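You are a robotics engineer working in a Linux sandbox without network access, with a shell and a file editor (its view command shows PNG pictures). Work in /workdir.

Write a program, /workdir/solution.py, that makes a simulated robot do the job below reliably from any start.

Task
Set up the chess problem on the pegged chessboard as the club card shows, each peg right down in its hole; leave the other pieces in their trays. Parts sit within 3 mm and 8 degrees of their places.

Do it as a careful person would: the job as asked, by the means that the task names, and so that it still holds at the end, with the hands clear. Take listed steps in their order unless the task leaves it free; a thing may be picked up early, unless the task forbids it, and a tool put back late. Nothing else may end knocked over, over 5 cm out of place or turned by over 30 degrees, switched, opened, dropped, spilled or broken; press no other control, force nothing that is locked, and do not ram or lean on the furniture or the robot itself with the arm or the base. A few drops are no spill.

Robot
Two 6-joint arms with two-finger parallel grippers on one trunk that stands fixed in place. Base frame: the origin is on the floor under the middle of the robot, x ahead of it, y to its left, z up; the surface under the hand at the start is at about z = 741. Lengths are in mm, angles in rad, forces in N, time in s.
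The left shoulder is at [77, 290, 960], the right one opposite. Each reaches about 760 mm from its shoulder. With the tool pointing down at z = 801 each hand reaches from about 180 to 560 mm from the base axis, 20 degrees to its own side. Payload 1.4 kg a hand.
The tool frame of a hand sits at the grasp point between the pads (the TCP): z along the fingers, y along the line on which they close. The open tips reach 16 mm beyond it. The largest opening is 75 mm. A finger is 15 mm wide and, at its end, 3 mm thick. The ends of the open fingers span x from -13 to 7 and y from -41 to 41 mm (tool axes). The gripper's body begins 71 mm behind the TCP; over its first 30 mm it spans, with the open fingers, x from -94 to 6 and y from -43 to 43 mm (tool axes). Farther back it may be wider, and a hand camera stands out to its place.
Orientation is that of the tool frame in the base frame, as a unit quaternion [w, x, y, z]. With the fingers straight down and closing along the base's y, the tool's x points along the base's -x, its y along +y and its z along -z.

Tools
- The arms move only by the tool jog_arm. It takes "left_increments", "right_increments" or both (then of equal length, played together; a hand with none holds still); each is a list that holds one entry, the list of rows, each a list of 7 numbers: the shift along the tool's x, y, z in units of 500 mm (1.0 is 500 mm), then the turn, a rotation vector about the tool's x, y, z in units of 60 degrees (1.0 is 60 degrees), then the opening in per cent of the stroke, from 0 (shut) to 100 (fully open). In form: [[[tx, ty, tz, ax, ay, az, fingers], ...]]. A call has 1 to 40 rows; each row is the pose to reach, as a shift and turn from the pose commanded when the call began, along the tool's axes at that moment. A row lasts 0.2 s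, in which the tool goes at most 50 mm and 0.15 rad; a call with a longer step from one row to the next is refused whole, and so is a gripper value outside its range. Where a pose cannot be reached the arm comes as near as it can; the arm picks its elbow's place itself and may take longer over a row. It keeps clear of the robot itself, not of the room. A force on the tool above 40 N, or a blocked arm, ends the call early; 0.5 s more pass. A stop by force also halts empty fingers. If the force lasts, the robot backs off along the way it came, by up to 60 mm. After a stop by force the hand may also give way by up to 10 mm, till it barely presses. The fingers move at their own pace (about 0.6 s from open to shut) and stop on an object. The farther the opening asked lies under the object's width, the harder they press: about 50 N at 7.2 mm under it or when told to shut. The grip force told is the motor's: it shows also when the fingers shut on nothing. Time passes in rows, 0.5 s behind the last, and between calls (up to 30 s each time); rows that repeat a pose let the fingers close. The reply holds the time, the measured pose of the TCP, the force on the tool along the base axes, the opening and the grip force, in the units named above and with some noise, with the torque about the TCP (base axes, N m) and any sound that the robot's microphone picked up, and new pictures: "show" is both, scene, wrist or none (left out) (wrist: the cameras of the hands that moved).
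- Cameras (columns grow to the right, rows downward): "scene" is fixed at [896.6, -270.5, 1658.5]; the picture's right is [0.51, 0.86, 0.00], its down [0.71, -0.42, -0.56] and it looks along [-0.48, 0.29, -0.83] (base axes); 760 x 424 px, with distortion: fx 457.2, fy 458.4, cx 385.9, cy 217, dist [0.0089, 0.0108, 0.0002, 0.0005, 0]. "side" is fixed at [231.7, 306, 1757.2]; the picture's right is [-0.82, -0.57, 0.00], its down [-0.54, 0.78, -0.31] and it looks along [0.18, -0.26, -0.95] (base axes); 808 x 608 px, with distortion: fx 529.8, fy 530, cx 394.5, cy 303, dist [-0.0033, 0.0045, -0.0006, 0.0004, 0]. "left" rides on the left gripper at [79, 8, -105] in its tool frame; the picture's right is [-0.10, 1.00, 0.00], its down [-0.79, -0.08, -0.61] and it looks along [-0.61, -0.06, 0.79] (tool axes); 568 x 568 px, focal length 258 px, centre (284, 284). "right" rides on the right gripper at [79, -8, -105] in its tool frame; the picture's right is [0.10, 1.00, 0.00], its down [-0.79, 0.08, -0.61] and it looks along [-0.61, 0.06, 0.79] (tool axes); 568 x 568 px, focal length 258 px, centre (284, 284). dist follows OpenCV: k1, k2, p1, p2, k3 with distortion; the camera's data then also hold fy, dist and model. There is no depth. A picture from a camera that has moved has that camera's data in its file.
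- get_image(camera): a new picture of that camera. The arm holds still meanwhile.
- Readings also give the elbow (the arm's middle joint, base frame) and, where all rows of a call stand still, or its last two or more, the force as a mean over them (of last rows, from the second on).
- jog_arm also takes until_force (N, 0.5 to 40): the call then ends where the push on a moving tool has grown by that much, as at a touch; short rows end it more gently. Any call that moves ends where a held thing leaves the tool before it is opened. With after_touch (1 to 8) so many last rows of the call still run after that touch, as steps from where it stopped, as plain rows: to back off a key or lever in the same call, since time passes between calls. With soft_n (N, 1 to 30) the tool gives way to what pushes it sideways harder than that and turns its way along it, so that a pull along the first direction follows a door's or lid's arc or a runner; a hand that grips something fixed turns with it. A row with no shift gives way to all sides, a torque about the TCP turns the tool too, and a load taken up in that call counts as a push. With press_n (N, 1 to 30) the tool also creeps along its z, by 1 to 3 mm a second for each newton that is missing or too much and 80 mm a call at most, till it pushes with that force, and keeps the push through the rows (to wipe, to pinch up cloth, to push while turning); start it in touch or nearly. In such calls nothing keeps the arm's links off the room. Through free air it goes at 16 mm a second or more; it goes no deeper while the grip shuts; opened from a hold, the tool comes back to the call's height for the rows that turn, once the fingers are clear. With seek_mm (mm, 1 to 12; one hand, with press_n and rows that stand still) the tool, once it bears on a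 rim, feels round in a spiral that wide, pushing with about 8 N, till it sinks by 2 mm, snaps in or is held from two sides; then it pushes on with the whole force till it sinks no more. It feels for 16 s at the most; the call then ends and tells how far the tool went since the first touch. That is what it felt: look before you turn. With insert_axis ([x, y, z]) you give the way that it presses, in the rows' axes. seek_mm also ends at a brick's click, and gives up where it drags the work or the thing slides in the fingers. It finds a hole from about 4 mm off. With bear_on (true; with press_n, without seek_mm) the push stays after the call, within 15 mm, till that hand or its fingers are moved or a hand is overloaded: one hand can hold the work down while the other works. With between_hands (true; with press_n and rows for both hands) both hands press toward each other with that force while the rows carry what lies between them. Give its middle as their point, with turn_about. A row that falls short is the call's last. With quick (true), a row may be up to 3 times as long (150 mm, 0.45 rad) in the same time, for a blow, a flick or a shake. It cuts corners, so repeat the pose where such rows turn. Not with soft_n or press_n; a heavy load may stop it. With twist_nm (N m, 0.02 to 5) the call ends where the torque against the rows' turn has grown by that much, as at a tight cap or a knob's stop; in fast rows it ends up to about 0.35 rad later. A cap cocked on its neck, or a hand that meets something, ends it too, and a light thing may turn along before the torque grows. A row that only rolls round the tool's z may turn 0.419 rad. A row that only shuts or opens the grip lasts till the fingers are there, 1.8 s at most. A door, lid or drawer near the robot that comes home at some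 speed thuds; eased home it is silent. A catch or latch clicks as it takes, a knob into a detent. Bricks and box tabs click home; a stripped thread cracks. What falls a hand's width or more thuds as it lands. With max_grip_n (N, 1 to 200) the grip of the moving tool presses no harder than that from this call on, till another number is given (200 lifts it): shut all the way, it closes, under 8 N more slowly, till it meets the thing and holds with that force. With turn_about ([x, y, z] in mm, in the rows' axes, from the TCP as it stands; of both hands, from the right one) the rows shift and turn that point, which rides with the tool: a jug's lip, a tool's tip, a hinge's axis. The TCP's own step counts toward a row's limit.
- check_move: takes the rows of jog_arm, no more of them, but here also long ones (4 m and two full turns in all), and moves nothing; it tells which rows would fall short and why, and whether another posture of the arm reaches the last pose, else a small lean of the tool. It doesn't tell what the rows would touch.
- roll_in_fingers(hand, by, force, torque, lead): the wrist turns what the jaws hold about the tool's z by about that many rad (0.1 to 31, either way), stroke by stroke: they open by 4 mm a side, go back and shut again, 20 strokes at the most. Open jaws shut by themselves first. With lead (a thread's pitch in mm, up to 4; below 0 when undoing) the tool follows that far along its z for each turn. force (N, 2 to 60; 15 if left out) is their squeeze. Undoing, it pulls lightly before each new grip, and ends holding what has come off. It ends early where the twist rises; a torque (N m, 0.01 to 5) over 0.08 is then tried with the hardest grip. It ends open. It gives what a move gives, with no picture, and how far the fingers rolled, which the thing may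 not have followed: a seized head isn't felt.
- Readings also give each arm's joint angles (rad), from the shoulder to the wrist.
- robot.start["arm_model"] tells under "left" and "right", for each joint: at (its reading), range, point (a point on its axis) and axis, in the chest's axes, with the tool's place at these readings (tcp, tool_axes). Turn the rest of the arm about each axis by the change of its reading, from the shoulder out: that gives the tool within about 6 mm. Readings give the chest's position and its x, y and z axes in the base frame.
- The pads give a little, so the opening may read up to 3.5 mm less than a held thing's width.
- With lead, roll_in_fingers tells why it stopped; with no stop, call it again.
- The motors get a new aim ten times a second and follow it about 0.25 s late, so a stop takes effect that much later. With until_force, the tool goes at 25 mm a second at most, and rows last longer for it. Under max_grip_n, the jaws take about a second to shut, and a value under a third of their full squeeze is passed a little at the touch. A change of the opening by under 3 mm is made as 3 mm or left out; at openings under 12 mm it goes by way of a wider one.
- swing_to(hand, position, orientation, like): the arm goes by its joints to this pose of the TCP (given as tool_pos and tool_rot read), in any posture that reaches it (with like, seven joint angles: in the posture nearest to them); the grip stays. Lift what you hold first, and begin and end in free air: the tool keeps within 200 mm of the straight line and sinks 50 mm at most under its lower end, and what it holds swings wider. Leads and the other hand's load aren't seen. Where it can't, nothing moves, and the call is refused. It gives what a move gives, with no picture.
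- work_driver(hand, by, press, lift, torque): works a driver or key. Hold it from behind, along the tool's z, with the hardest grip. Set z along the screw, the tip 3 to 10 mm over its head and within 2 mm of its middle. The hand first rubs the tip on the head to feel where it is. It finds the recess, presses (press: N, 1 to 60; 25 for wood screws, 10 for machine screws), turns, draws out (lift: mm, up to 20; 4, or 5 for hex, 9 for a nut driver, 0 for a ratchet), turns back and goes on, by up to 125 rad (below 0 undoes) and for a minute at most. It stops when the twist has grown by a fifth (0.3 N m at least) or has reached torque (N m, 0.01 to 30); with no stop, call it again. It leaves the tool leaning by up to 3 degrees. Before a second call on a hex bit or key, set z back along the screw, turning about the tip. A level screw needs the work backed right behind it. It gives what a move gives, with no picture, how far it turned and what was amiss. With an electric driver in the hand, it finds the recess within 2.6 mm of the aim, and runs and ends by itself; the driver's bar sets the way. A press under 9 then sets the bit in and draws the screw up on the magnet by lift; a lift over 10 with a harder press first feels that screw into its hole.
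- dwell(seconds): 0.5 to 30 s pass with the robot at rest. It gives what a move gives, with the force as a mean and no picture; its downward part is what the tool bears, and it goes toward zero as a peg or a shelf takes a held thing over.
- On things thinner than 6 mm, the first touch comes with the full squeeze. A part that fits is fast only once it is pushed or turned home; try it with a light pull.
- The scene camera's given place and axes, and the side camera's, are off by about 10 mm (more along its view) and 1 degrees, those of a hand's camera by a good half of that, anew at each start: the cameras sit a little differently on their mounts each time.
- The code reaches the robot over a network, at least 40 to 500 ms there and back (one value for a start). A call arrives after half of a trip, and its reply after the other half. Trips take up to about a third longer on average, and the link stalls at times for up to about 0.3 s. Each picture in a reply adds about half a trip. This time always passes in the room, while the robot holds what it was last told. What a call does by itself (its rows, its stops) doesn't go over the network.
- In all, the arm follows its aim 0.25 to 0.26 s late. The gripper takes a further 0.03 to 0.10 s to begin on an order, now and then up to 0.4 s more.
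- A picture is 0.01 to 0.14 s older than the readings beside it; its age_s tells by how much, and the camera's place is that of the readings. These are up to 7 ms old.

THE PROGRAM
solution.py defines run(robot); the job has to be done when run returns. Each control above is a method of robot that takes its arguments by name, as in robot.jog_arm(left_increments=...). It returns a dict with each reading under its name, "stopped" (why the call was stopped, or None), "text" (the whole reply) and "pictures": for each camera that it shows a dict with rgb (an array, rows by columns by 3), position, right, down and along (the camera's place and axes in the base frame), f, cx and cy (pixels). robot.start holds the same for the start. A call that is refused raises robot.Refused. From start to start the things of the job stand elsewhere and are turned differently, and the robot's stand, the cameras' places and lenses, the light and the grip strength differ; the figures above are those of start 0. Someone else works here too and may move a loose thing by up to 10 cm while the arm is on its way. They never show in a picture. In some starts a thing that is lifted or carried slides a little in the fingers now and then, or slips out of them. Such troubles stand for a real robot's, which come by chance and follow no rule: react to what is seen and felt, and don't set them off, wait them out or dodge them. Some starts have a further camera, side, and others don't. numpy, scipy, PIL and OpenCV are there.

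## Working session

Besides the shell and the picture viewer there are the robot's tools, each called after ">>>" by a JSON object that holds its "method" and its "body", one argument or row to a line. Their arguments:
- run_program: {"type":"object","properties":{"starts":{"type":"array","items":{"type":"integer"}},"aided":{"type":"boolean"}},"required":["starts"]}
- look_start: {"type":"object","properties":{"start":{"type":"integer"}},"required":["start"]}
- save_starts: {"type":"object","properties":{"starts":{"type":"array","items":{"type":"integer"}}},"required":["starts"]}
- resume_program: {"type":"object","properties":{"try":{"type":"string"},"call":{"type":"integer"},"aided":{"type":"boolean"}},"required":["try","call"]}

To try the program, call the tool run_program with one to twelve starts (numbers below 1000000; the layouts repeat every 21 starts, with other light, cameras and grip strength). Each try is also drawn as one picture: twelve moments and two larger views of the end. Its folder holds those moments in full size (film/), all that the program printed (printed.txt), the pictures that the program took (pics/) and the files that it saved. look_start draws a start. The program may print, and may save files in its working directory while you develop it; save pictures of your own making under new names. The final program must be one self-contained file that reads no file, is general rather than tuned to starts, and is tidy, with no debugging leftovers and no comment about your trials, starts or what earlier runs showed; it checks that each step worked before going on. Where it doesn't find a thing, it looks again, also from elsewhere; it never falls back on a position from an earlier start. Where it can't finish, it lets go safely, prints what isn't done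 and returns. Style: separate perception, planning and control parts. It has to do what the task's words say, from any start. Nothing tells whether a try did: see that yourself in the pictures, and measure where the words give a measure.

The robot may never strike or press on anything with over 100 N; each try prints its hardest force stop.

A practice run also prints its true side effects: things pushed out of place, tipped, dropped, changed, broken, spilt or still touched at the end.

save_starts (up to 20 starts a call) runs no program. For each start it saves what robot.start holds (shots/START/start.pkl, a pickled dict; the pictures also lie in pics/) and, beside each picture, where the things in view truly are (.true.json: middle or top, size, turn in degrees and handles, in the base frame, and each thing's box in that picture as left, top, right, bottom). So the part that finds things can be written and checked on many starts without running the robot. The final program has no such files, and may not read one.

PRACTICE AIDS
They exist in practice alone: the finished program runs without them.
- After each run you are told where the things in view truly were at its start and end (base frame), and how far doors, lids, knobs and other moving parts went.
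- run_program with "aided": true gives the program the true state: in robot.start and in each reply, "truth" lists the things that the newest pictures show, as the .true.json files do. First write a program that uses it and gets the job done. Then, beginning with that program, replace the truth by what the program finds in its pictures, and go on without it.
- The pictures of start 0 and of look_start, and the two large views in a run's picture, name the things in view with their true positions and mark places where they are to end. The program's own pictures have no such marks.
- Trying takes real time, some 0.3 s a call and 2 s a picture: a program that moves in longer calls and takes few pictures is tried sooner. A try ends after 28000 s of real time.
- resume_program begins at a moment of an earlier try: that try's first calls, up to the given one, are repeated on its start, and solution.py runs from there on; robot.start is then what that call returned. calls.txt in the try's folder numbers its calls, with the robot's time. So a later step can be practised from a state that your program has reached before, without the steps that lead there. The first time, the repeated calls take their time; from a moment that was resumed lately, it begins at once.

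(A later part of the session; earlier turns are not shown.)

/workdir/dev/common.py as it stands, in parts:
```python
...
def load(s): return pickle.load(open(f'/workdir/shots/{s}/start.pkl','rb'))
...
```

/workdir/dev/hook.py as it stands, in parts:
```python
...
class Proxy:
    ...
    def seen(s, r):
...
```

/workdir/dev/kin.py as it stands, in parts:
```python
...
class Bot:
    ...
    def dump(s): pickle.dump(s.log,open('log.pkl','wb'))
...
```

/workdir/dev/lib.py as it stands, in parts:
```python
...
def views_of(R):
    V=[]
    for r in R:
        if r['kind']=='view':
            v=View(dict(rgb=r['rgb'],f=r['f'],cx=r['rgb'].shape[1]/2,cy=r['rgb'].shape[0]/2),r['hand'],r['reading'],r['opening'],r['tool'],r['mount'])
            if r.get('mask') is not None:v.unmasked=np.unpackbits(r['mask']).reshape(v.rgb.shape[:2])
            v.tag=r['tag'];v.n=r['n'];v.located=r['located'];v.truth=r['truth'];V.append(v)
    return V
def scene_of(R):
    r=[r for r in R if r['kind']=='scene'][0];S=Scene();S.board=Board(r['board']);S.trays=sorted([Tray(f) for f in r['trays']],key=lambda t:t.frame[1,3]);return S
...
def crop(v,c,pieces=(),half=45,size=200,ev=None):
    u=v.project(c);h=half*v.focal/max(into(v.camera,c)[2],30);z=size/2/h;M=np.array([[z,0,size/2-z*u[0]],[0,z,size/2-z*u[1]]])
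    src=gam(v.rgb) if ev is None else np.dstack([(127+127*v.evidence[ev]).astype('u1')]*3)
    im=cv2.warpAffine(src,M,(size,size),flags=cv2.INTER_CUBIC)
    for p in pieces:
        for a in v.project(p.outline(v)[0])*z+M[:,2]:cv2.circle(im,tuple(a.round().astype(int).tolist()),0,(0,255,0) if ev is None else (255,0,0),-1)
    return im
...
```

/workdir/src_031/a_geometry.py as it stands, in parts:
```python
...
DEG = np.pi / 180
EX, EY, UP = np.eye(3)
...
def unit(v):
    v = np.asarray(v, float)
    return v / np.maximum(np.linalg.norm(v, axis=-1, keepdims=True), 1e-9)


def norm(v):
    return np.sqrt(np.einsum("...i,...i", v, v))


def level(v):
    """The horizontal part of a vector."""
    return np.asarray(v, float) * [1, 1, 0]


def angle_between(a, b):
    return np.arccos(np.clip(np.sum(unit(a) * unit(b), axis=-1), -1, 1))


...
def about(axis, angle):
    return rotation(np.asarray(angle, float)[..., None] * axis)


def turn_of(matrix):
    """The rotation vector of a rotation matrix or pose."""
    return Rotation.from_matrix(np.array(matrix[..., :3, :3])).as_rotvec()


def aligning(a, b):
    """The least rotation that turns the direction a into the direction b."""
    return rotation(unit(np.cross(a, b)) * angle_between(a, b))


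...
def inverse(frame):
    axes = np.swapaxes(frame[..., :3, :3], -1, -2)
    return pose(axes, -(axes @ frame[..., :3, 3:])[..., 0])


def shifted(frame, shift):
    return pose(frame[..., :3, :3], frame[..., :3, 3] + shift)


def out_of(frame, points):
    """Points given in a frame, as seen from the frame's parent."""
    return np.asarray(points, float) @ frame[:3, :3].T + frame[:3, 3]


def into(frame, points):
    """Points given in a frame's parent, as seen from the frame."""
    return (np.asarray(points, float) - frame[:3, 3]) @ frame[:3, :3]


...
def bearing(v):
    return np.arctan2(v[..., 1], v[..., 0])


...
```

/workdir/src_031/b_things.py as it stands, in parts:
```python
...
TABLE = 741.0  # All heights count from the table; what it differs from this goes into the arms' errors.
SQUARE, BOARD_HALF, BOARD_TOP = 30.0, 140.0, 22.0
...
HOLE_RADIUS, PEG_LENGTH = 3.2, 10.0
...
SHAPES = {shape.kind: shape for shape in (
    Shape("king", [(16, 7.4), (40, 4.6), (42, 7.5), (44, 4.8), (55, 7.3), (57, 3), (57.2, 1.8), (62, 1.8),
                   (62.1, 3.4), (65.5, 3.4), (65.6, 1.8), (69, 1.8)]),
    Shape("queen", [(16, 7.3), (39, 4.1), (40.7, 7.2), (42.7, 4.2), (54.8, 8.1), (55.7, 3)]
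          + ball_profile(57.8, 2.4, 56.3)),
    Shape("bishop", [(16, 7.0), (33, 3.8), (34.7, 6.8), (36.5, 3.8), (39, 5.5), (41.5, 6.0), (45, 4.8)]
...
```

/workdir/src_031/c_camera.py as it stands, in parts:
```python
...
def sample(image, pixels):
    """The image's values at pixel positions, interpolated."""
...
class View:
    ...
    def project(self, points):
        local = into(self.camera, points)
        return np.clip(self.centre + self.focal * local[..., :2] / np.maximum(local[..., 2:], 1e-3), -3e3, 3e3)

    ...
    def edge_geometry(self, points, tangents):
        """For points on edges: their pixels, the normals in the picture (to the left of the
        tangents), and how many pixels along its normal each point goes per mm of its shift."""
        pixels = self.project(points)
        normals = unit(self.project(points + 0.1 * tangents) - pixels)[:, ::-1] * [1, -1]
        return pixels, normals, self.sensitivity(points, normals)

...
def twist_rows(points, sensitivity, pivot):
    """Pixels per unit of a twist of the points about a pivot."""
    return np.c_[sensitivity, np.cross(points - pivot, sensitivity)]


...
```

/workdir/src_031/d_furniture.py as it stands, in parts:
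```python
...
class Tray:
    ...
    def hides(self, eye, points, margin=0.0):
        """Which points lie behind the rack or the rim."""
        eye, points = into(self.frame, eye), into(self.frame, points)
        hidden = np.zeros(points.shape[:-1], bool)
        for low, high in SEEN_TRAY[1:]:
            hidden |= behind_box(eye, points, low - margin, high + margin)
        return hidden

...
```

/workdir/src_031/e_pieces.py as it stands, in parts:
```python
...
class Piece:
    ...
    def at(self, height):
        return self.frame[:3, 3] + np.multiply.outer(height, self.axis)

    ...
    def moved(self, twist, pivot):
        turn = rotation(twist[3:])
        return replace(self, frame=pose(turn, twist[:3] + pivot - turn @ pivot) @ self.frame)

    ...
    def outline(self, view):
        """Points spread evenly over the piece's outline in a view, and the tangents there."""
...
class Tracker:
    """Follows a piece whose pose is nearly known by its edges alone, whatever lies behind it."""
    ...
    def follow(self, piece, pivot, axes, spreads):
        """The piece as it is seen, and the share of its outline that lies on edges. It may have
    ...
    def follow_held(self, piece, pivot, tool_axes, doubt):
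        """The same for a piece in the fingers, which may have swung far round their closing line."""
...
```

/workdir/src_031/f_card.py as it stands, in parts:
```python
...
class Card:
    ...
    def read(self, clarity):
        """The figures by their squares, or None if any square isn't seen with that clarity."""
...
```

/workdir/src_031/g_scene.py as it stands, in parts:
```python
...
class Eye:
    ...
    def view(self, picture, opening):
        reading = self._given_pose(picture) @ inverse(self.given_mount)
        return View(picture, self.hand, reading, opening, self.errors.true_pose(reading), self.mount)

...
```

```bash
cd /workdir/dev; export OMP_NUM_THREADS=1 OPENBLAS_NUM_THREADS=1; python q63.py; sed -n 598,668p ../runs/031_start228/calls.txt | tr '\n' ';'
```

```text
605 0.64 tip [-0.7   0.5  15.39] head [ 4.    4.77 47.78] lean 11.0 head in tool [-3.52  0.11 12.93]
605 0.57 tip [-2.06 -0.59 15.31] head [ 1.43  2.91 47.93] lean 8.5 head in tool [-1.83  0.43 10.27]
605 0.55 tip [-2.86 -1.22 15.95] head [ 3.01  4.42 47.93] lean 14.1 head in tool [-3.08  0.5  12.05]
611 0.70 tip [-1.89 -0.67  1.99] head [ 3.97  4.57 34.04] lean 13.6 head in tool [-3.96  0.23 14.02]
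611 0.68 tip [0.63 1.51 1.46] head [ 0.84  1.44 34.46] lean 0.2 head in tool [-1.66 -0.07 10.23]
611 0.62 tip [-2.78 -1.43  2.03] head [-0.38  1.81 34.78] lean 6.7 head in tool [-1.5  1.   9.5]
618 0.72 tip [0.7  0.98 2.84] head [ 3.74  3.43 35.61] lean 6.8 head in tool [-3.2   0.09 11.85]
618 0.68 tip [-1.37 -0.79  3.42] head [ 6.33  6.06 34.77] lean 17.9 head in tool [-4.71  0.37 15.3 ]
618 0.65 tip [-2.65 -1.78  3.58] head [ 2.25  3.1  35.85] lean 11.9 head in tool [-2.58  0.82 10.64]
622 0.63 tip [-2.57 -2.58 -3.4 ] head [ 2.74  1.93 28.86] lean 12.1 head in tool [-2.66  0.31 10.62]
622 0.63 tip [-2.08 -2.22 -3.69] head [ 1.69  1.17 28.92] lean 8.8 head in tool [-1.94  0.42  9.55]
622 0.60 tip [-2.52 -2.62 -3.7 ] head [ 1.27  0.95 28.88] lean 9.0 head in tool [-1.63  0.53  9.2 ]
633 0.68 tip [-0.42 -0.87 -7.28] head [ 6.48  5.24 24.41] lean 16.0 head in tool [-3.29  0.36 12.4 ]
633 0.65 tip [-1.03 -1.07 -6.59] head [ 8.07  6.1  24.31] lean 20.1 head in tool [-4.22 -0.03 13.91]
633 0.55 tip [-0.34 -0.58 -7.74] head [ 1.28  1.15 25.18] lean 4.1 head in tool [-0.16  0.64  6.53]
637 0.72 tip [-11.28  -1.21 -12.27] head [-13.27   0.26  20.64] lean -1.1 head in tool [37.84 10.81 29.23]
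637 0.53 tip [-11.55  -0.25 -10.54] head [-10.49   0.9   22.43] lean 2.7 head in tool [34.87  9.53 30.16]
637 0.46 tip [-12.3   -1.33 -11.81] head [-5.29  2.31 20.23] lean 13.4 head in tool [33.67  7.19 35.35]
598 1113.1 s jog_arm;599 1113.2 s get_image;600 1120.8 s jog_arm;601 1124.9 s jog_arm;602 1125.0 s get_image;603 1128.5 s jog_arm;604 1128.6 s get_image;605 1133.0 s jog_arm;606 1133.2 s get_image;607 1135.8 s jog_arm;608 1136.0 s get_image;609 1137.8 s jog_arm;610 1138.9 s jog_arm;611 1141.1 s jog_arm;612 1142.2 s jog_arm;613 1142.3 s get_image;614 1144.7 s jog_arm;615 1145.6 s dwell;616 1147.6 s jog_arm;617 1149.1 s jog_arm;618 1151.8 s jog_arm;619 1151.9 s get_image;620 1155.7 s jog_arm;621 1155.8 s get_image;622 1163.7 s jog_arm;623 1163.8 s get_image;624 1166.3 s jog_arm;625 1166.4 s get_image;626 1169.0 s jog_arm;627 1169.1 s get_image;628 1172.3 s jog_arm;629 1172.5 s get_image;630 1183.0 s jog_arm;631 1183.1 s get_image;632 1185.3 s jog_arm;633 1185.5 s get_image;634 1188.0 s jog_arm;635 1188.2 s get_image;636 1190.7 s jog_arm;637 1190.9 s get_image;638 1195.6 s jog_arm;639 1195.8 s get_image;640 1202.0 s jog_arm;641 1202.2 s get_image;642 1204.3 s jog_arm;643 1204.5 s get_image;644 1206.9 s jog_arm;645 1207.0 s get_image;646 1233.7 s jog_arm;647 1236.8 s jog_arm;648 1236.9 s get_image;649 1239.2 s jog_arm;650 1239.4 s get_image;651 1241.7 s jog_arm;652 1241.9 s get_image;653 1243.9 s jog_arm;654 1244.1 s get_image;655 1248.5 s jog_arm;656 1248.7 s get_image;657 1251.0 s jog_arm;658 1251.1 s get_image;659 1253.2 s jog_arm;660 1253.3 s get_image;661 1255.4 s jog_arm;662 1255.5 s get_image;663 1268.7 s jog_arm;664 1268.8 s get_image;665 1270.9 s jog_arm;666 1271.0 s get_image;667 1273.0 s jog_arm;668 1273.2 s get_image;
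```

View /workdir/v/z.png

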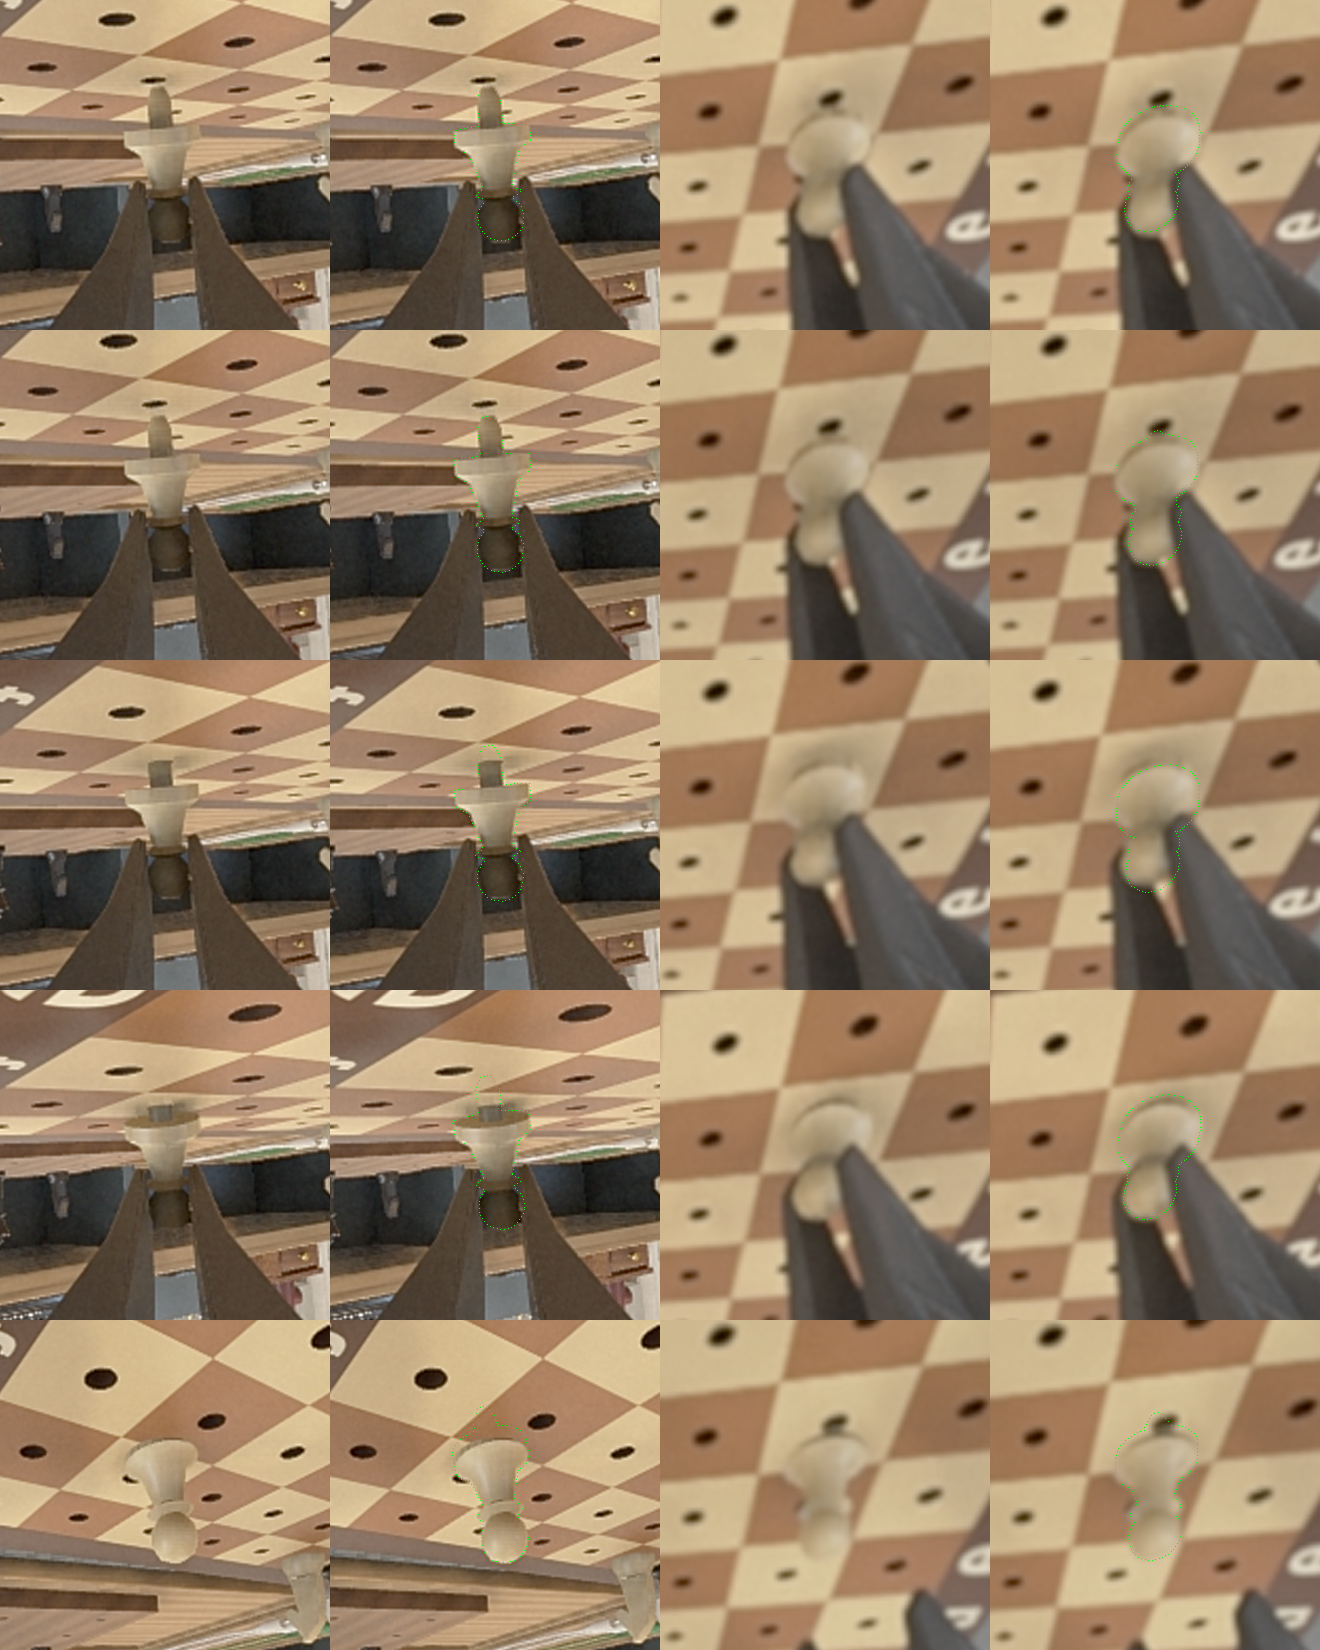

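```bash
cd /workdir/dev; export OMP_NUM_THREADS=1 OPENBLAS_NUM_THREADS=1; cat > q66.py <<'E'
from lib import *
for name in ('white_pawn','black_pawn'):
  rows=[]
  for f in sorted(glob.glob(f'/workdir/seq/{name}_*.pk')):
    e=[];g=None
    for s in pickle.load(open(f,'rb')):
        if len(s['views'])==2 and s['c'] is not None:
            p=Piece(s['fit']['piece'][0],SHAPES[s['fit']['piece'][1]],s['old'])
            e.append([abs((p.middle-s['c'])[2]),abs(angle_between(p.axis,UP)/DEG-s['t']['tilt']),norm((p.middle-s['c'])[:2])])
            a,b=[(v['tool']@v['mount'])[:3,3]-p.at(15.) for v in s['views']]
            g=[np.arcsin(unit(a)[2])/DEG,np.arcsin(unit(b)[2])/DEG,angle_between(level(a),level(b))/DEG,norm(b),norm(s['fit']['pivot']-s['fit']['prior'][:3,3])]
    if g:rows.append((f[13:-3],g,np.mean(e,0),np.max(e,0),len(e)))
  rows.sort(key=lambda r:r[1][2])
  if name=='white_pawn':
    for r in rows:print(r[0][11:],np.round(r[1]),r[2].round(1),r[3].round(1),r[4])
  A=np.array([np.r_[r[1],r[2]] for r in rows])
  for lo,hi in ((0,45),(45,70),(70,110),(110,135),(135,155),(155,181)):
    k=(A[:,2]>=lo)&(A[:,2]<hi)
    if k.any():print(name,lo,hi,k.sum(),A[k].mean(0).round(1))
E
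python q66.py; sed -n 1,251p ../src/c_camera.py | sed -n '60,150p'
```

```text
028_start110_284 [ 25.  26.  29. 426.  33.] [1.3 6.2 2.1] [ 3.2 21.6  4.7] 10
029_start131_261 [ 26.  19.  32. 421.  33.] [1.  0.7 0.9] [3.3 1.6 1.5] 7
026_start13_583 [ 10.  27.  81. 348.  33.] [0.3 1.6 0.6] [0.5 4.1 1. ] 6
029_start112_497 [  6.  27.  83. 347.  33.] [0.6 0.4 0.3] [1.1 1.  0.6] 7
028_start108_388 [ 12.  30.  92. 346.  33.] [0.4 0.4 0.3] [0.7 1.3 0.5] 8
028_start100_596 [ 38.  27.  97. 346.  33.] [0.6 0.8 0.7] [2.4 1.8 1.2] 7
028_start29_593 [ 33.  19.  99. 345.  33.] [0.3 0.8 1.1] [0.5 2.6 1.3] 6
026_start31_512 [ 40.  20. 104. 346.  33.] [0.6 0.7 0.8] [1.  0.9 1.2] 4
029_start111_510 [ 43.  20. 104. 344.  33.] [0.4 0.8 1. ] [0.6 1.  1.3] 4
026_start6_482 [ 38.  27. 109. 348.  33.] [0.2 1.1 0.7] [0.4 1.7 1. ] 4
028_start107_559 [ 40.  18. 109. 343.  33.] [0.9 4.4 1.1] [ 2.8 15.4  1.8] 13
028_start104_477 [ 27.  29. 112. 347.  33.] [0.3 1.4 1.1] [0.4 1.8 1.5] 5
029_start119_456 [ 34.  30. 113. 346.  33.] [1.4 2.  0.5] [3.1 7.  1. ] 7
028_start105_534 [ 35.  30. 113. 352.  33.] [0.3 0.6 0.7] [0.8 1.3 1.2] 5
028_start109_323 [ 42.  27. 115. 343.  33.] [1.2 0.6 0.7] [3.7 1.6 1. ] 8
026_start16_986 [ 39.  27. 115. 346.  33.] [0.4 0.7 0.6] [0.6 1.3 0.8] 4
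028_start106_587 [ 36.  27. 117. 347.  33.] [0.3 0.4 0.4] [0.6 0.6 0.6] 4
029_start115_500 [ 39.  27. 117. 344.  33.] [0.3 0.5 0.9] [0.8 1.1 0.9] 4
028_start101_561 [ 40.  27. 119. 338.  33.] [1.6 3.5 0.9] [ 3.1 14.9  1.3] 5
026_start38_535 [ 41.  27. 120. 345.  33.] [1.1 3.1 1. ] [ 2.9 11.   2.4] 5
029_start116_456 [ 42.  27. 124. 347.  33.] [0.3 0.8 0.4] [0.7 1.1 0.7] 6
029_start117_616 [  5.  30. 141. 286.  33.] [0.4 1.4 0.6] [0.7 2.8 0.9] 5
029_start114_535 [  2.  27. 141. 288.  33.] [0.7 2.2 1.2] [1.3 7.5 1.9] 6
028_start103_587 [  4.  30. 141. 348.  33.] [0.6 4.8 1.7] [ 1.7 12.1  5.1] 13
026_start40_557 [  8.  39. 143. 289.  33.] [0.4 1.7 1. ] [0.8 7.3 1.4] 10
026_start39_566 [  8.  31. 146. 288.  33.] [0.3 2.1 0.5] [0.5 3.3 1.2] 7
029_start124_539 [  5.  39. 147. 288.  33.] [0.5 0.8 1. ] [1.2 1.8 1.8] 6
026_start21_525 [ 11.  30. 149. 347.  33.] [0.4 1.  1.1] [0.8 2.9 2.1] 9
029_start120_530 [  4.  39. 150. 286.  33.] [0.4 1.7 1. ] [0.6 2.8 2. ] 5
029_start123_571 [  6.  39. 157. 285.  33.] [0.5 1.  0.4] [1.1 1.8 0.8] 6
028_start102_767 [  6.  39. 159. 289.  33.] [0.3 1.5 0.8] [0.8 3.9 3.5] 9
029_start118_488 [  7.  59. 164. 238.  33.] [0.7 2.1 0.9] [ 3.3 10.5  2.7] 11
026_start26_267 [ 42.  30. 178. 348.  33.] [1.3 1.6 1.7] [2.7 3.1 2.6] 4
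white_pawn 0 45 2 [ 25.4  22.4  30.6 423.2  33.    1.1   3.4   1.5]
white_pawn 70 110 9 [ 28.9  23.8  97.7 345.8  33.    0.5   1.2   0.7]
white_pawn 110 135 10 [ 37.6  27.7 116.4 345.6  33.    0.7   1.4   0.7]
white_pawn 135 155 8 [  5.9  33.1 144.7 302.3  33.    0.5   2.    1. ]
white_pawn 155 181 4 [ 15.   41.6 164.5 290.   33.    0.7   1.6   1. ]
black_pawn 0 45 2 [ 11.1  29.6  38.4 427.3  33.    0.4   1.1   1.1]
black_pawn 45 70 10 [ 20.3  23.   64.1 351.6  33.    0.5   1.9   1.1]
black_pawn 70 110 50 [ 15.3  25.2  85.6 349.1  33.    0.4   1.4   1. ]
black_pawn 110 135 6 [ 29.   29.  121.1 346.6  33.    0.4   1.1   0.9]
black_pawn 135 155 1 [ 29.5  30.4 145.4 345.6  33.    0.3   1.4   1. ]
black_pawn 155 181 1 [ 26.3  58.6 172.4 239.2  33.    0.3   0.6   0.7]
    def grey(self):
        return np.ascontiguousarray(self.colour[..., 1])

    @cached_property
    def unmasked(self):
        """Nonzero where neither the picture's border nor the camera's own gripper is."""
        outline = self.project(out_of(self.tool, gripper_outline(self.hand, self.opening)))
        height, width = self.rgb.shape[:2]
        corners = [[width / 2 + SIDE[self.hand] * width * k, height + 150] for k in (0.5, -0.5)]
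        mask = np.ones((height, width), np.uint8)
        cv2.fillPoly(mask, [np.round(np.vstack([outline, corners])).astype(np.int32)], 0)
        mask[:2] = mask[-2:] = mask[:, :2] = mask[:, -2:] = 0
        return cv2.erode(mask, cv2.getStructuringElement(cv2.MORPH_ELLIPSE, (7, 7)))

    def block(self, balls):
        """Masks what lies behind some balls."""
        depths = into(self.camera, balls[:, :3])[:, 2]
        balls = balls[depths > balls[:, 3] + 5]
        for rim in self.project(balls[:, None, :3] + balls[:, None, 3:] * BALL_CORNERS):
            cv2.fillConvexPoly(self.unmasked, cv2.convexHull(np.round(rim).astype(np.int32)), 0)

    def project(self, points):
        local = into(self.camera, points)
        return np.clip(self.centre + self.focal * local[..., :2] / np.maximum(local[..., 2:], 1e-3), -3e3, 3e3)

    def rays(self, pixels):
        flat = (pixels - self.centre) / self.focal
        return unit(np.concatenate([flat, np.ones_like(flat[..., :1])], -1) @ self.camera[:3, :3].T)

    def shows(self, points):
        return sample(self.unmasked, self.project(points)) > 0

    def edge_geometry(self, points, tangents):
        """For points on edges: their pixels, the normals in the picture (to the left of the
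        tangents), and how many pixels along its normal each point goes per mm of its shift."""
        pixels = self.project(points)
        normals = unit(self.project(points + 0.1 * tangents) - pixels)[:, ::-1] * [1, -1]
        return pixels, normals, self.sensitivity(points, normals)

    def sensitivity(self, points, normals):
        camera = self.camera
        local = into(camera, points)
        depth = np.maximum(local[:, 2:], 1.0)
        slope = np.c_[normals, -np.sum(normals * local[:, :2], 1, keepdims=True) / depth]
        return (slope * self.focal / depth) @ camera[:3, :3].T

    def from_above(self, image, xs, ys, height):
        """The image laid onto a level plane (rows along x, columns along y), and where it holds."""
        pixels = self.project(lattice(xs, ys, [height])).reshape(len(xs), len(ys), 2)
        return sample(image, pixels), sample(self.unmasked, pixels) > 0


def twist_rows(points, sensitivity, pivot):
    """Pixels per unit of a twist of the points about a pivot."""
    return np.c_[sensitivity, np.cross(points - pivot, sensitivity)]


def measure_mount(views):
    """The camera's pose in the tool frame, from the outline of its own open gripper. The
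    mean of several pictures keeps that outline sharp and smears the background."""
    first = views[0]
    mean = np.mean([np.minimum(view.colour.mean(2), 130) for view in views], 0).astype(np.float32)
    outline = gripper_outline(first.hand, first.opening)
    points, tangents, _ = line_points(outline[GRIPPER_EDGES], outline[GRIPPER_EDGES + 1], 2.0)
    tangents = tangents * SIDE[first.hand]
    probe = View({"rgb": first.rgb, "f": first.focal, "cx": first.centre[0] + 0.5, "cy": first.centre[1] + 0.5},
                 first.hand, None, first.opening, np.eye(4), first.mount)
    for blur, step, count in ((4.0, 2.5, 11), (1.5, 1.0, 3)):
        smooth = cv2.GaussianBlur(np.log(mean + 10), (0, 0), blur)
        shifts = lattice(*[np.arange(-count, count + 1) * step] * 3)
        normals = probe.edge_geometry(points, tangents)[1][::2] * blur
        pixels = probe.project(points[None, ::2] - shifts[:, None])
        contrast = np.clip(sample(smooth, pixels + normals) - sample(smooth, pixels - normals), -0.1, 0.3)
        probe.mount = shifted(probe.mount, shifts[contrast.mean(1).argmax()])
    stiffness = np.array([1e-3] * 3 + [(0.7 * DEG)**-2] * 3)
    for reach in (6, 4, 3, 2, 2, 2):
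        pixels, normals, sensitivity = probe.edge_geometry(points, tangents)
        miss, rise = find_steps(mean, pixels, normals, reach)
        rows = -twist_rows(points, sensitivity, probe.eye)
        weight = np.clip(rise / 15, 0, 1) / (1 + (5 * miss / reach)**2) / 0.5**2
        pull = stiffness * twist_between(probe.mount, first.mount)
        probe.mount = twisted(probe.mount, np.linalg.solve(
            rows.T @ (rows * weight[:, None]) + np.diag(stiffness), rows.T @ (weight * miss) + pull))
    return probe.mount if np.mean((np.abs(miss) < 1) & (rise > 3)) > 0.7 else None


class ArmErrors:
    """How a tool truly lies beside its reading: a Gaussian process over the arm's postures,
    which learns from every picture that shows the board or a tray."""

    SMOOTH = np.array([6.0] * 3 + [1.2 * DEG] * 3)**2
```

```bash
cd /workdir/dev; export OMP_NUM_THREADS=1 OPENBLAS_NUM_THREADS=1; cat > hs.py <<'E'
"evaluates follow_held on recorded sequences: python hs.py pattern tag [variant.py]"
from lib import *
if len(sys.argv)>3:exec(open(sys.argv[3]).read())
out=[];t0=time.time()
for f in sorted(glob.glob(f'/workdir/seq/{sys.argv[1]}*.pk')):
    last=None
    for s in pickle.load(open(f,'rb')):
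        r=s['fit'];S=scene_of([s['scene']]);S.pieces=[Piece(a,SHAPES[k],F) for a,k,F in r['others']]
        V=views_of(s['views']);p=Piece(r['piece'][0],SHAPES[r['piece'][1]],r['prior']);h=round(norm(r['pivot']-p.at(0.)),1);T=V[0].tool
        doubt=r['spreads'][0]/2.5
        if last is not None:
            old_g,new_g=last;g=replace(p,frame=inverse(T)@p.frame)
            if angle_between(g.axis,old_g.axis)>.3*DEG:   # the peg's place was used
                place=g.at(2.5);pv=new_g.at(h);new_g=new_g.moved(np.r_[0,0,0,turn_of(aligning(new_g.axis,pv-place))],pv)
            off,most=new_g.at(h)[1],.7 if p.shape.round else 3.
            p=replace(p,frame=shifted(T@new_g.frame,(np.clip(off,-most,most)-off)*T[:3,1]))
        q,ag=Tracker(S,V,p).follow_held(p,p.at(h),r['axes'],doubt)
        last=replace(p,frame=inverse(T)@s['old']),replace(q,frame=inverse(T)@q.frame)
        if s['c'] is not None:
            z=s['c'][2]-p.shape.length/2-TABLE-BOARD_TOP
            out.append(dict(f=f[13:-3],n=s['n'],name=str(p),nv=len(V),z=z,xy=norm((q.middle-s['c'])[:2]),dz=(q.middle-s['c'])[2],dt=angle_between(q.axis,UP)/DEG-s['t']['tilt'],ag=ag,frame=q.frame))
pickle.dump(out,open(f'/workdir/v/hs_{sys.argv[2]}.pk','wb'))
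import collections
o=collections.defaultdict(list)
for e in out:o[e['name'],'one' if e['nv']==1 else 'over' if e['z']>-1.5 else 'in'].append([e['xy'],abs(e['dz']),abs(e['dt']),e['ag']])
print(sys.argv[2],'%.0f s'%(time.time()-t0))
for k in sorted(o):
    x=np.array(o[k]);print(k,len(x),'mean',x.mean(0),'xy>2',(x[:,0]>2).sum(),'z>2',(x[:,1]>2).sum(),'tilt>4',(x[:,2]>4).sum(),'tilt>8',(x[:,2]>8).sum(),'ag',np.percentile(x[:,3],[0,5]))
E
cat > va1.py <<'E'
def _rims(self,view):
    angles=bearing(into(self.frame,view.eye))+np.linspace(-1.05,1.05,NR)
    ways=about(UP,angles)
    points=np.vstack([9.5*ways[:,:,0]+h*UP for h in (10.,14.)])
    return out_of(self.frame,points),np.vstack([ways[:,:,1]]*2)@self.frame[:3,:3].T
NR=18
_outline=Piece.outline
def _o(self,view):
    p,t=_outline(self,view)
    if self.colour=='black':return p,t
    a,b=_rims(self,view);return np.vstack([p,a]),np.vstack([t,b])
Piece.outline=_o
E
(timeout 570 python hs.py white_pawn base > /tmp/a.txt &  timeout 570 python hs.py white_pawn va1 va1.py > /tmp/b.txt; wait); cat /tmp/a.txt /tmp/b.txt
```

```text
base 201 s
('white pawn', 'in') 91 mean [1.07 0.84 2.19 0.69] xy>2 8 z>2 15 tilt>4 13 tilt>8 5 ag [0.56 0.61]
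('white pawn', 'one') 70 mean [1.28 0.64 1.11 0.77] xy>2 11 z>2 2 tilt>4 1 tilt>8 0 ag [0.59 0.69]
('white pawn', 'over') 129 mean [0.77 0.47 1.32 0.72] xy>2 0 z>2 1 tilt>4 8 tilt>8 3 ag [0.6  0.64]
va1 248 s
('white pawn', 'in') 91 mean [1.08 1.21 2.01 0.72] xy>2 5 z>2 15 tilt>4 8 tilt>8 4 ag [0.58 0.64]
('white pawn', 'one') 70 mean [1.29 0.71 0.83 0.77] xy>2 13 z>2 3 tilt>4 1 tilt>8 0 ag [0.64 0.68]
('white pawn', 'over') 129 mean [1.02 0.73 0.69 0.72] xy>2 9 z>2 6 tilt>4 0 tilt>8 0 ag [0.58 0.63]
```

```bash
cd /workdir/dev; export OMP_NUM_THREADS=1 OPENBLAS_NUM_THREADS=1; cat > hsv.py <<'E'
from lib import *
if len(sys.argv)>2:exec(open(sys.argv[2]).read())
E=pickle.load(open(f'/workdir/v/hs_{sys.argv[1]}.pk','rb'));ims=[];seen=set()
for e in E:
    if e['nv']==2 and (abs(e['dz'])>2 or abs(e['dt'])>4 or e['xy']>2.5):
        print(e['f'],e['n'],'z %.1f xy %.1f dz %.1f dt %.1f ag %.2f'%(e['z'],e['xy'],e['dz'],e['dt'],e['ag']),'*'*(e['f'] not in seen))
        if e['f'] in seen:continue
        seen.add(e['f'])
        s=[s for s in pickle.load(open(f"/workdir/seq/{e['f']}.pk",'rb')) if s['n']==e['n']][0];p=Piece(*[s['fit']['piece'][0],SHAPES[s['fit']['piece'][1]]],e['frame'])
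        for v in views_of(s['views']):ims+=[crop(v,s['c'],[],28,260),crop(v,s['c'],[p],28,260)]
ims=ims[:24]
cv2.imwrite('/workdir/v/z.png',np.vstack([np.hstack(ims[k:k+4]) for k in range(0,len(ims),4)])[...,::-1])
E
python hsv.py va1 va1.py
```

```text
white_pawn_026_start26_267 293 z -6.7 xy 2.1 dz 2.9 dt 4.7 ag 0.68 *
white_pawn_026_start38_535 566 z -5.7 xy 0.7 dz 2.9 dt 2.2 ag 0.66 *
white_pawn_026_start39_566 613 z -6.7 xy 0.8 dz 3.7 dt 1.7 ag 0.64 *
white_pawn_026_start39_566 616 z -9.7 xy 0.8 dz 3.7 dt -0.7 ag 0.66 
white_pawn_028_start100_596 633 z 1.3 xy 1.4 dz 2.3 dt 1.8 ag 0.67 *
white_pawn_028_start103_587 614 z 2.3 xy 3.3 dz -0.5 dt -2.9 ag 0.70 *
white_pawn_028_start103_587 658 z -4.7 xy 2.0 dz 2.8 dt -2.8 ag 0.65 
white_pawn_028_start103_587 671 z -7.7 xy 1.3 dz -0.6 dt -5.1 ag 0.69 
white_pawn_028_start107_559 602 z -5.7 xy 0.5 dz 2.9 dt 14.9 ag 0.64 *
white_pawn_028_start107_559 614 z -5.7 xy 1.1 dz 2.7 dt 7.6 ag 0.58 
white_pawn_028_start107_559 635 z -5.7 xy 0.8 dz 3.4 dt 2.0 ag 0.68 
white_pawn_028_start110_284 307 z 1.3 xy 4.7 dz -2.3 dt 2.6 ag 0.69 *
white_pawn_028_start110_284 330 z 1.3 xy 4.8 dz -2.3 dt 1.2 ag 0.69 
white_pawn_028_start110_284 337 z 1.3 xy 2.8 dz -1.6 dt 1.4 ag 0.73 
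white_pawn_028_start110_284 351 z -7.7 xy 1.1 dz 3.2 dt 1.8 ag 0.71 
white_pawn_028_start110_284 356 z -9.7 xy 1.3 dz 3.4 dt 0.3 ag 0.71 
white_pawn_029_start118_488 533 z -6.7 xy 3.6 dz 2.8 dt 17.9 ag 0.66 *
white_pawn_029_start118_488 544 z -8.7 xy 5.2 dz 11.5 dt -5.7 ag 0.60 
white_pawn_029_start118_488 554 z 2.3 xy 7.6 dz 11.4 dt 2.7 ag 0.63 
white_pawn_029_start118_488 559 z 3.3 xy 7.5 dz 10.9 dt 3.2 ag 0.63 
white_pawn_029_start118_488 564 z 2.3 xy 7.1 dz 11.4 dt 3.5 ag 0.61 
white_pawn_029_start118_488 569 z -5.7 xy 7.1 dz 12.0 dt 18.1 ag 0.60 
white_pawn_029_start118_488 572 z -10.7 xy 10.7 dz 18.1 dt 19.8 ag 0.61 
white_pawn_029_start119_456 494 z -4.7 xy 0.9 dz 2.9 dt -1.4 ag 0.69 *
```

View /workdir/v/z.png

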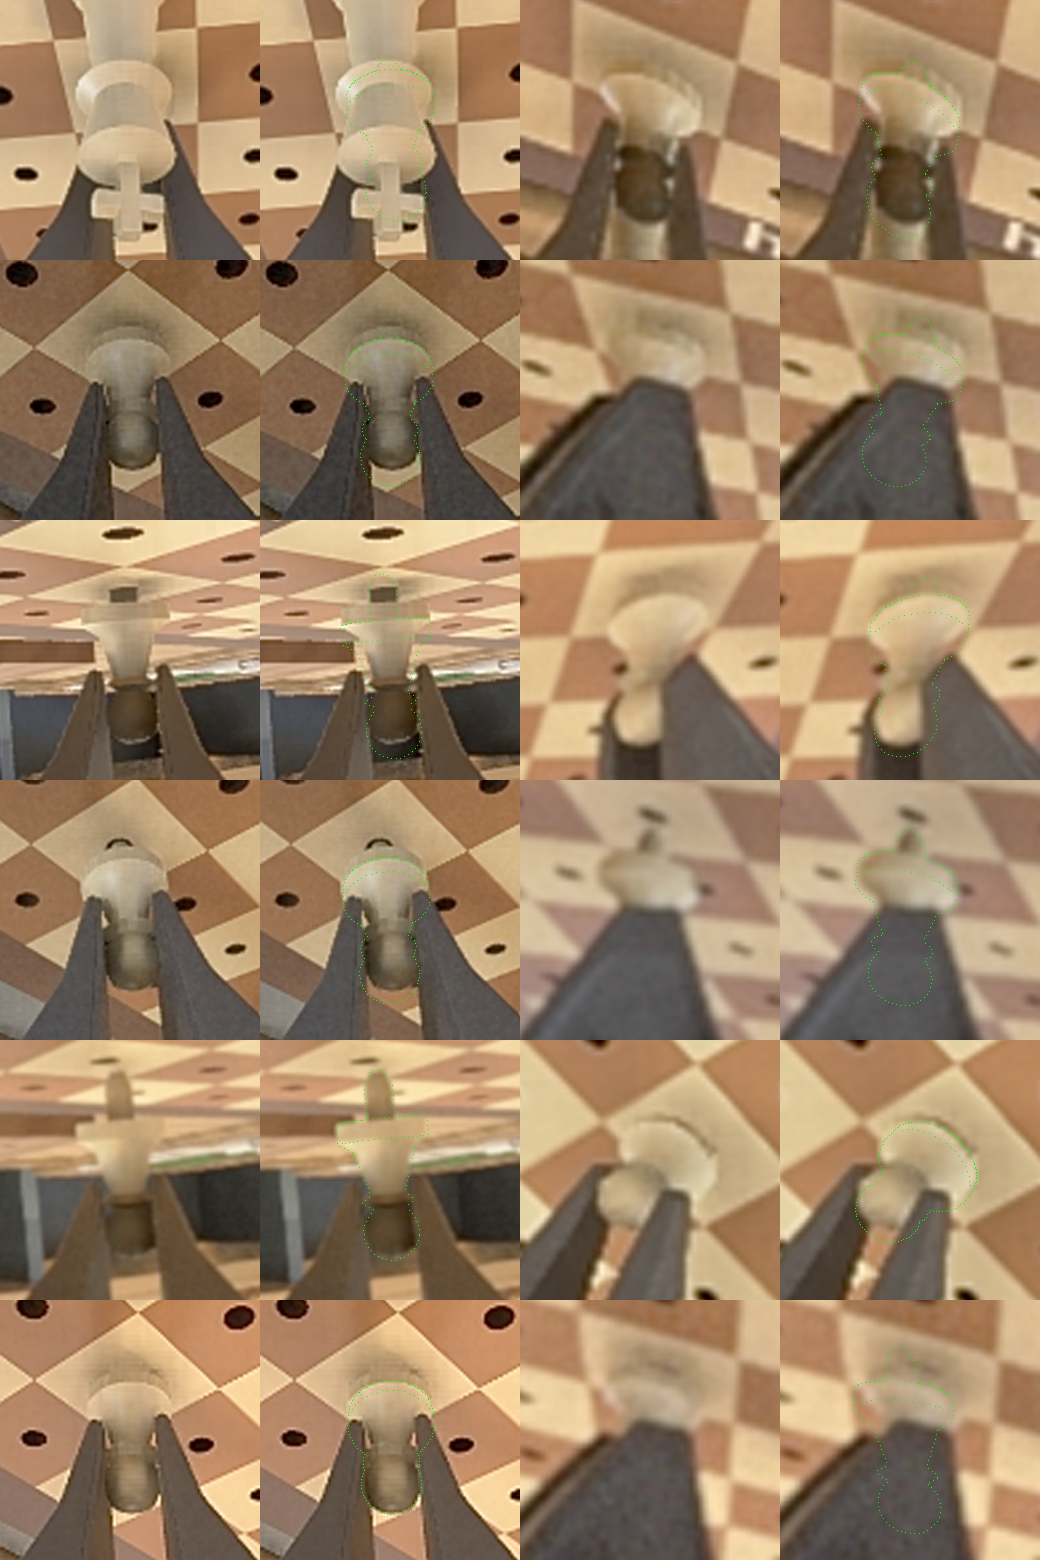

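```bash
cd /workdir/dev; export OMP_NUM_THREADS=1 OPENBLAS_NUM_THREADS=1; cat > va2.py <<'E'
def _rims(self,view):
    eye=into(self.frame,view.eye)
    ways=about(UP,bearing(eye)+np.linspace(-1.05,1.05,NR))
    hs=[h for h,inner in ((10.,eye[2]<10),(14.,True)) if inner]
    points=np.vstack([9.5*ways[:,:,0]+h*UP for h in hs])
    return out_of(self.frame,points),np.vstack([ways[:,:,1]]*len(hs))@self.frame[:3,:3].T
NR=20
_outline=Piece.outline
def _o(self,view):
    p,t=_outline(self,view)
    if self.colour=='black':return p,t
    a,b=_rims(self,view);return np.vstack([p,a]),np.vstack([t,b])
Piece.outline=_o
E
cat > vb.py <<'E'
def follow_held(self, piece, pivot, tool_axes, doubt):
    spreads = self.GRIPPED * (1 if piece.shape.round else np.array([1, 1.5, 1, 2.5, 1, 2.5]))
    best, most = None, -np.inf
    for swing, factor in ((0, doubt), (0, 2.0), (20, 1.2), (-20, 1.2), (40, 1.2), (-40, 1.2)):
        if swing == 0 or most < self.SURE_FIT:
            swung = piece.moved(np.r_[0, 0, 0, swing * DEG * tool_axes[:, 1]], pivot)
            seen, agreement = self.follow(swung, pivot, tool_axes, factor * spreads*(TIGHT if factor<1 else 1))
            slide=norm(out_of(seen.frame,into(piece.frame,pivot))-pivot)
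            score = agreement - 0.12 * angle_between(seen.axis, piece.axis)-SL*slide
            if score > most:
                best, most = (seen, agreement), score
    return best
Tracker.follow_held=follow_held;SL=.008;TIGHT=np.array([.5,1,.5,1,1.3,1])
E
cat va2.py vb.py > va3.py
(timeout 570 python hs.py white_pawn va2 va2.py > /tmp/a.txt &  timeout 570 python hs.py white_pawn va3 va3.py > /tmp/b.txt; wait); cat /tmp/a.txt /tmp/b.txt
```

```text
va2 235 s
('white pawn', 'in') 91 mean [0.8  0.47 1.03 0.71] xy>2 1 z>2 0 tilt>4 6 tilt>8 0 ag [0.62 0.65]
('white pawn', 'one') 70 mean [1.29 0.69 0.9  0.75] xy>2 14 z>2 3 tilt>4 1 tilt>8 0 ag [0.64 0.66]
('white pawn', 'over') 129 mean [0.8  0.49 0.66 0.71] xy>2 2 z>2 1 tilt>4 0 tilt>8 0 ag [0.58 0.64]
va3 245 s
('white pawn', 'in') 91 mean [0.78 0.48 0.93 0.71] xy>2 0 z>2 0 tilt>4 3 tilt>8 0 ag [0.62 0.64]
('white pawn', 'one') 70 mean [1.26 0.66 0.9  0.75] xy>2 14 z>2 2 tilt>4 1 tilt>8 0 ag [0.65 0.66]
('white pawn', 'over') 129 mean [0.79 0.47 0.64 0.71] xy>2 2 z>2 1 tilt>4 0 tilt>8 0 ag [0.58 0.64]
```

```bash
cd /workdir/dev; export OMP_NUM_THREADS=1 OPENBLAS_NUM_THREADS=1; cat > va4.py <<'E'
def _rims(self,view):
    eye=into(self.frame,view.eye)
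    ways=about(UP,bearing(eye)+np.linspace(-1.05,1.05,NR))
    hs=[h for h,inner in ((10.,eye[2]<10),(14.,True)) if inner]
    points=np.vstack([9.5*ways[:,:,0]+h*UP for h in hs])
    return out_of(self.frame,points),np.vstack([ways[:,:,1]]*len(hs))@self.frame[:3,:3].T
NR=20;BLACK=True
def _across_outline(self, piece, pivot):
    rows, strengths = [], []
    for view, free in self.free.items():
        points, tangents = piece.outline(view);n=len(points)
        if BLACK or piece.colour=='white':
            a,b=_rims(piece,view);points,tangents=np.vstack([points,a]),np.vstack([tangents,b])
        in_sight = (sample(free, view.project(points)) > 0) & ~self.scene.hides(view.eye, points)
        keep = np.repeat(np.arange(len(points)), in_sight * (1 + (into(piece.frame, points)[:, 2] < PEG_LENGTH-.01)))
        pixels, normals, sensitivity = view.edge_geometry(points[keep], tangents[keep])
        pixels = pixels[:, None] + self.STEPS[:, None] * normals[:, None]
        rise = sample(view.colour, pixels + normals[:, None]) - sample(view.colour, pixels - normals[:, None])
        if piece.colour == "black":
            rise[keep<n] = np.maximum(rise[keep<n], 0)
        rows.append(twist_rows(points[keep], sensitivity, pivot))
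        strengths.append(np.maximum(norm(rise) - 4, 0) * sample(free, pixels))
    return np.vstack(rows), np.vstack(strengths)
Tracker._across_outline=_across_outline
E
cat va4.py vb.py > va5.py
(python hs.py black_pawn bbase > /tmp/a.txt; python hs.py black_pawn bvb vb.py >> /tmp/a.txt; python hs.py 'white_[kq]*_02[89]' wbase >> /tmp/a.txt) & (python hs.py black_pawn bva4 va4.py > /tmp/b.txt;python hs.py black_pawn bva5 va5.py >> /tmp/b.txt; python hs.py 'white_[kq]*_02[89]' wva5 va5.py >> /tmp/b.txt); wait; cat /tmp/a.txt /tmp/b.txt
```

```text
Still running in the background as job /tmp/bash_jobs.1000/5aab93db3464 (pid 13635).
```

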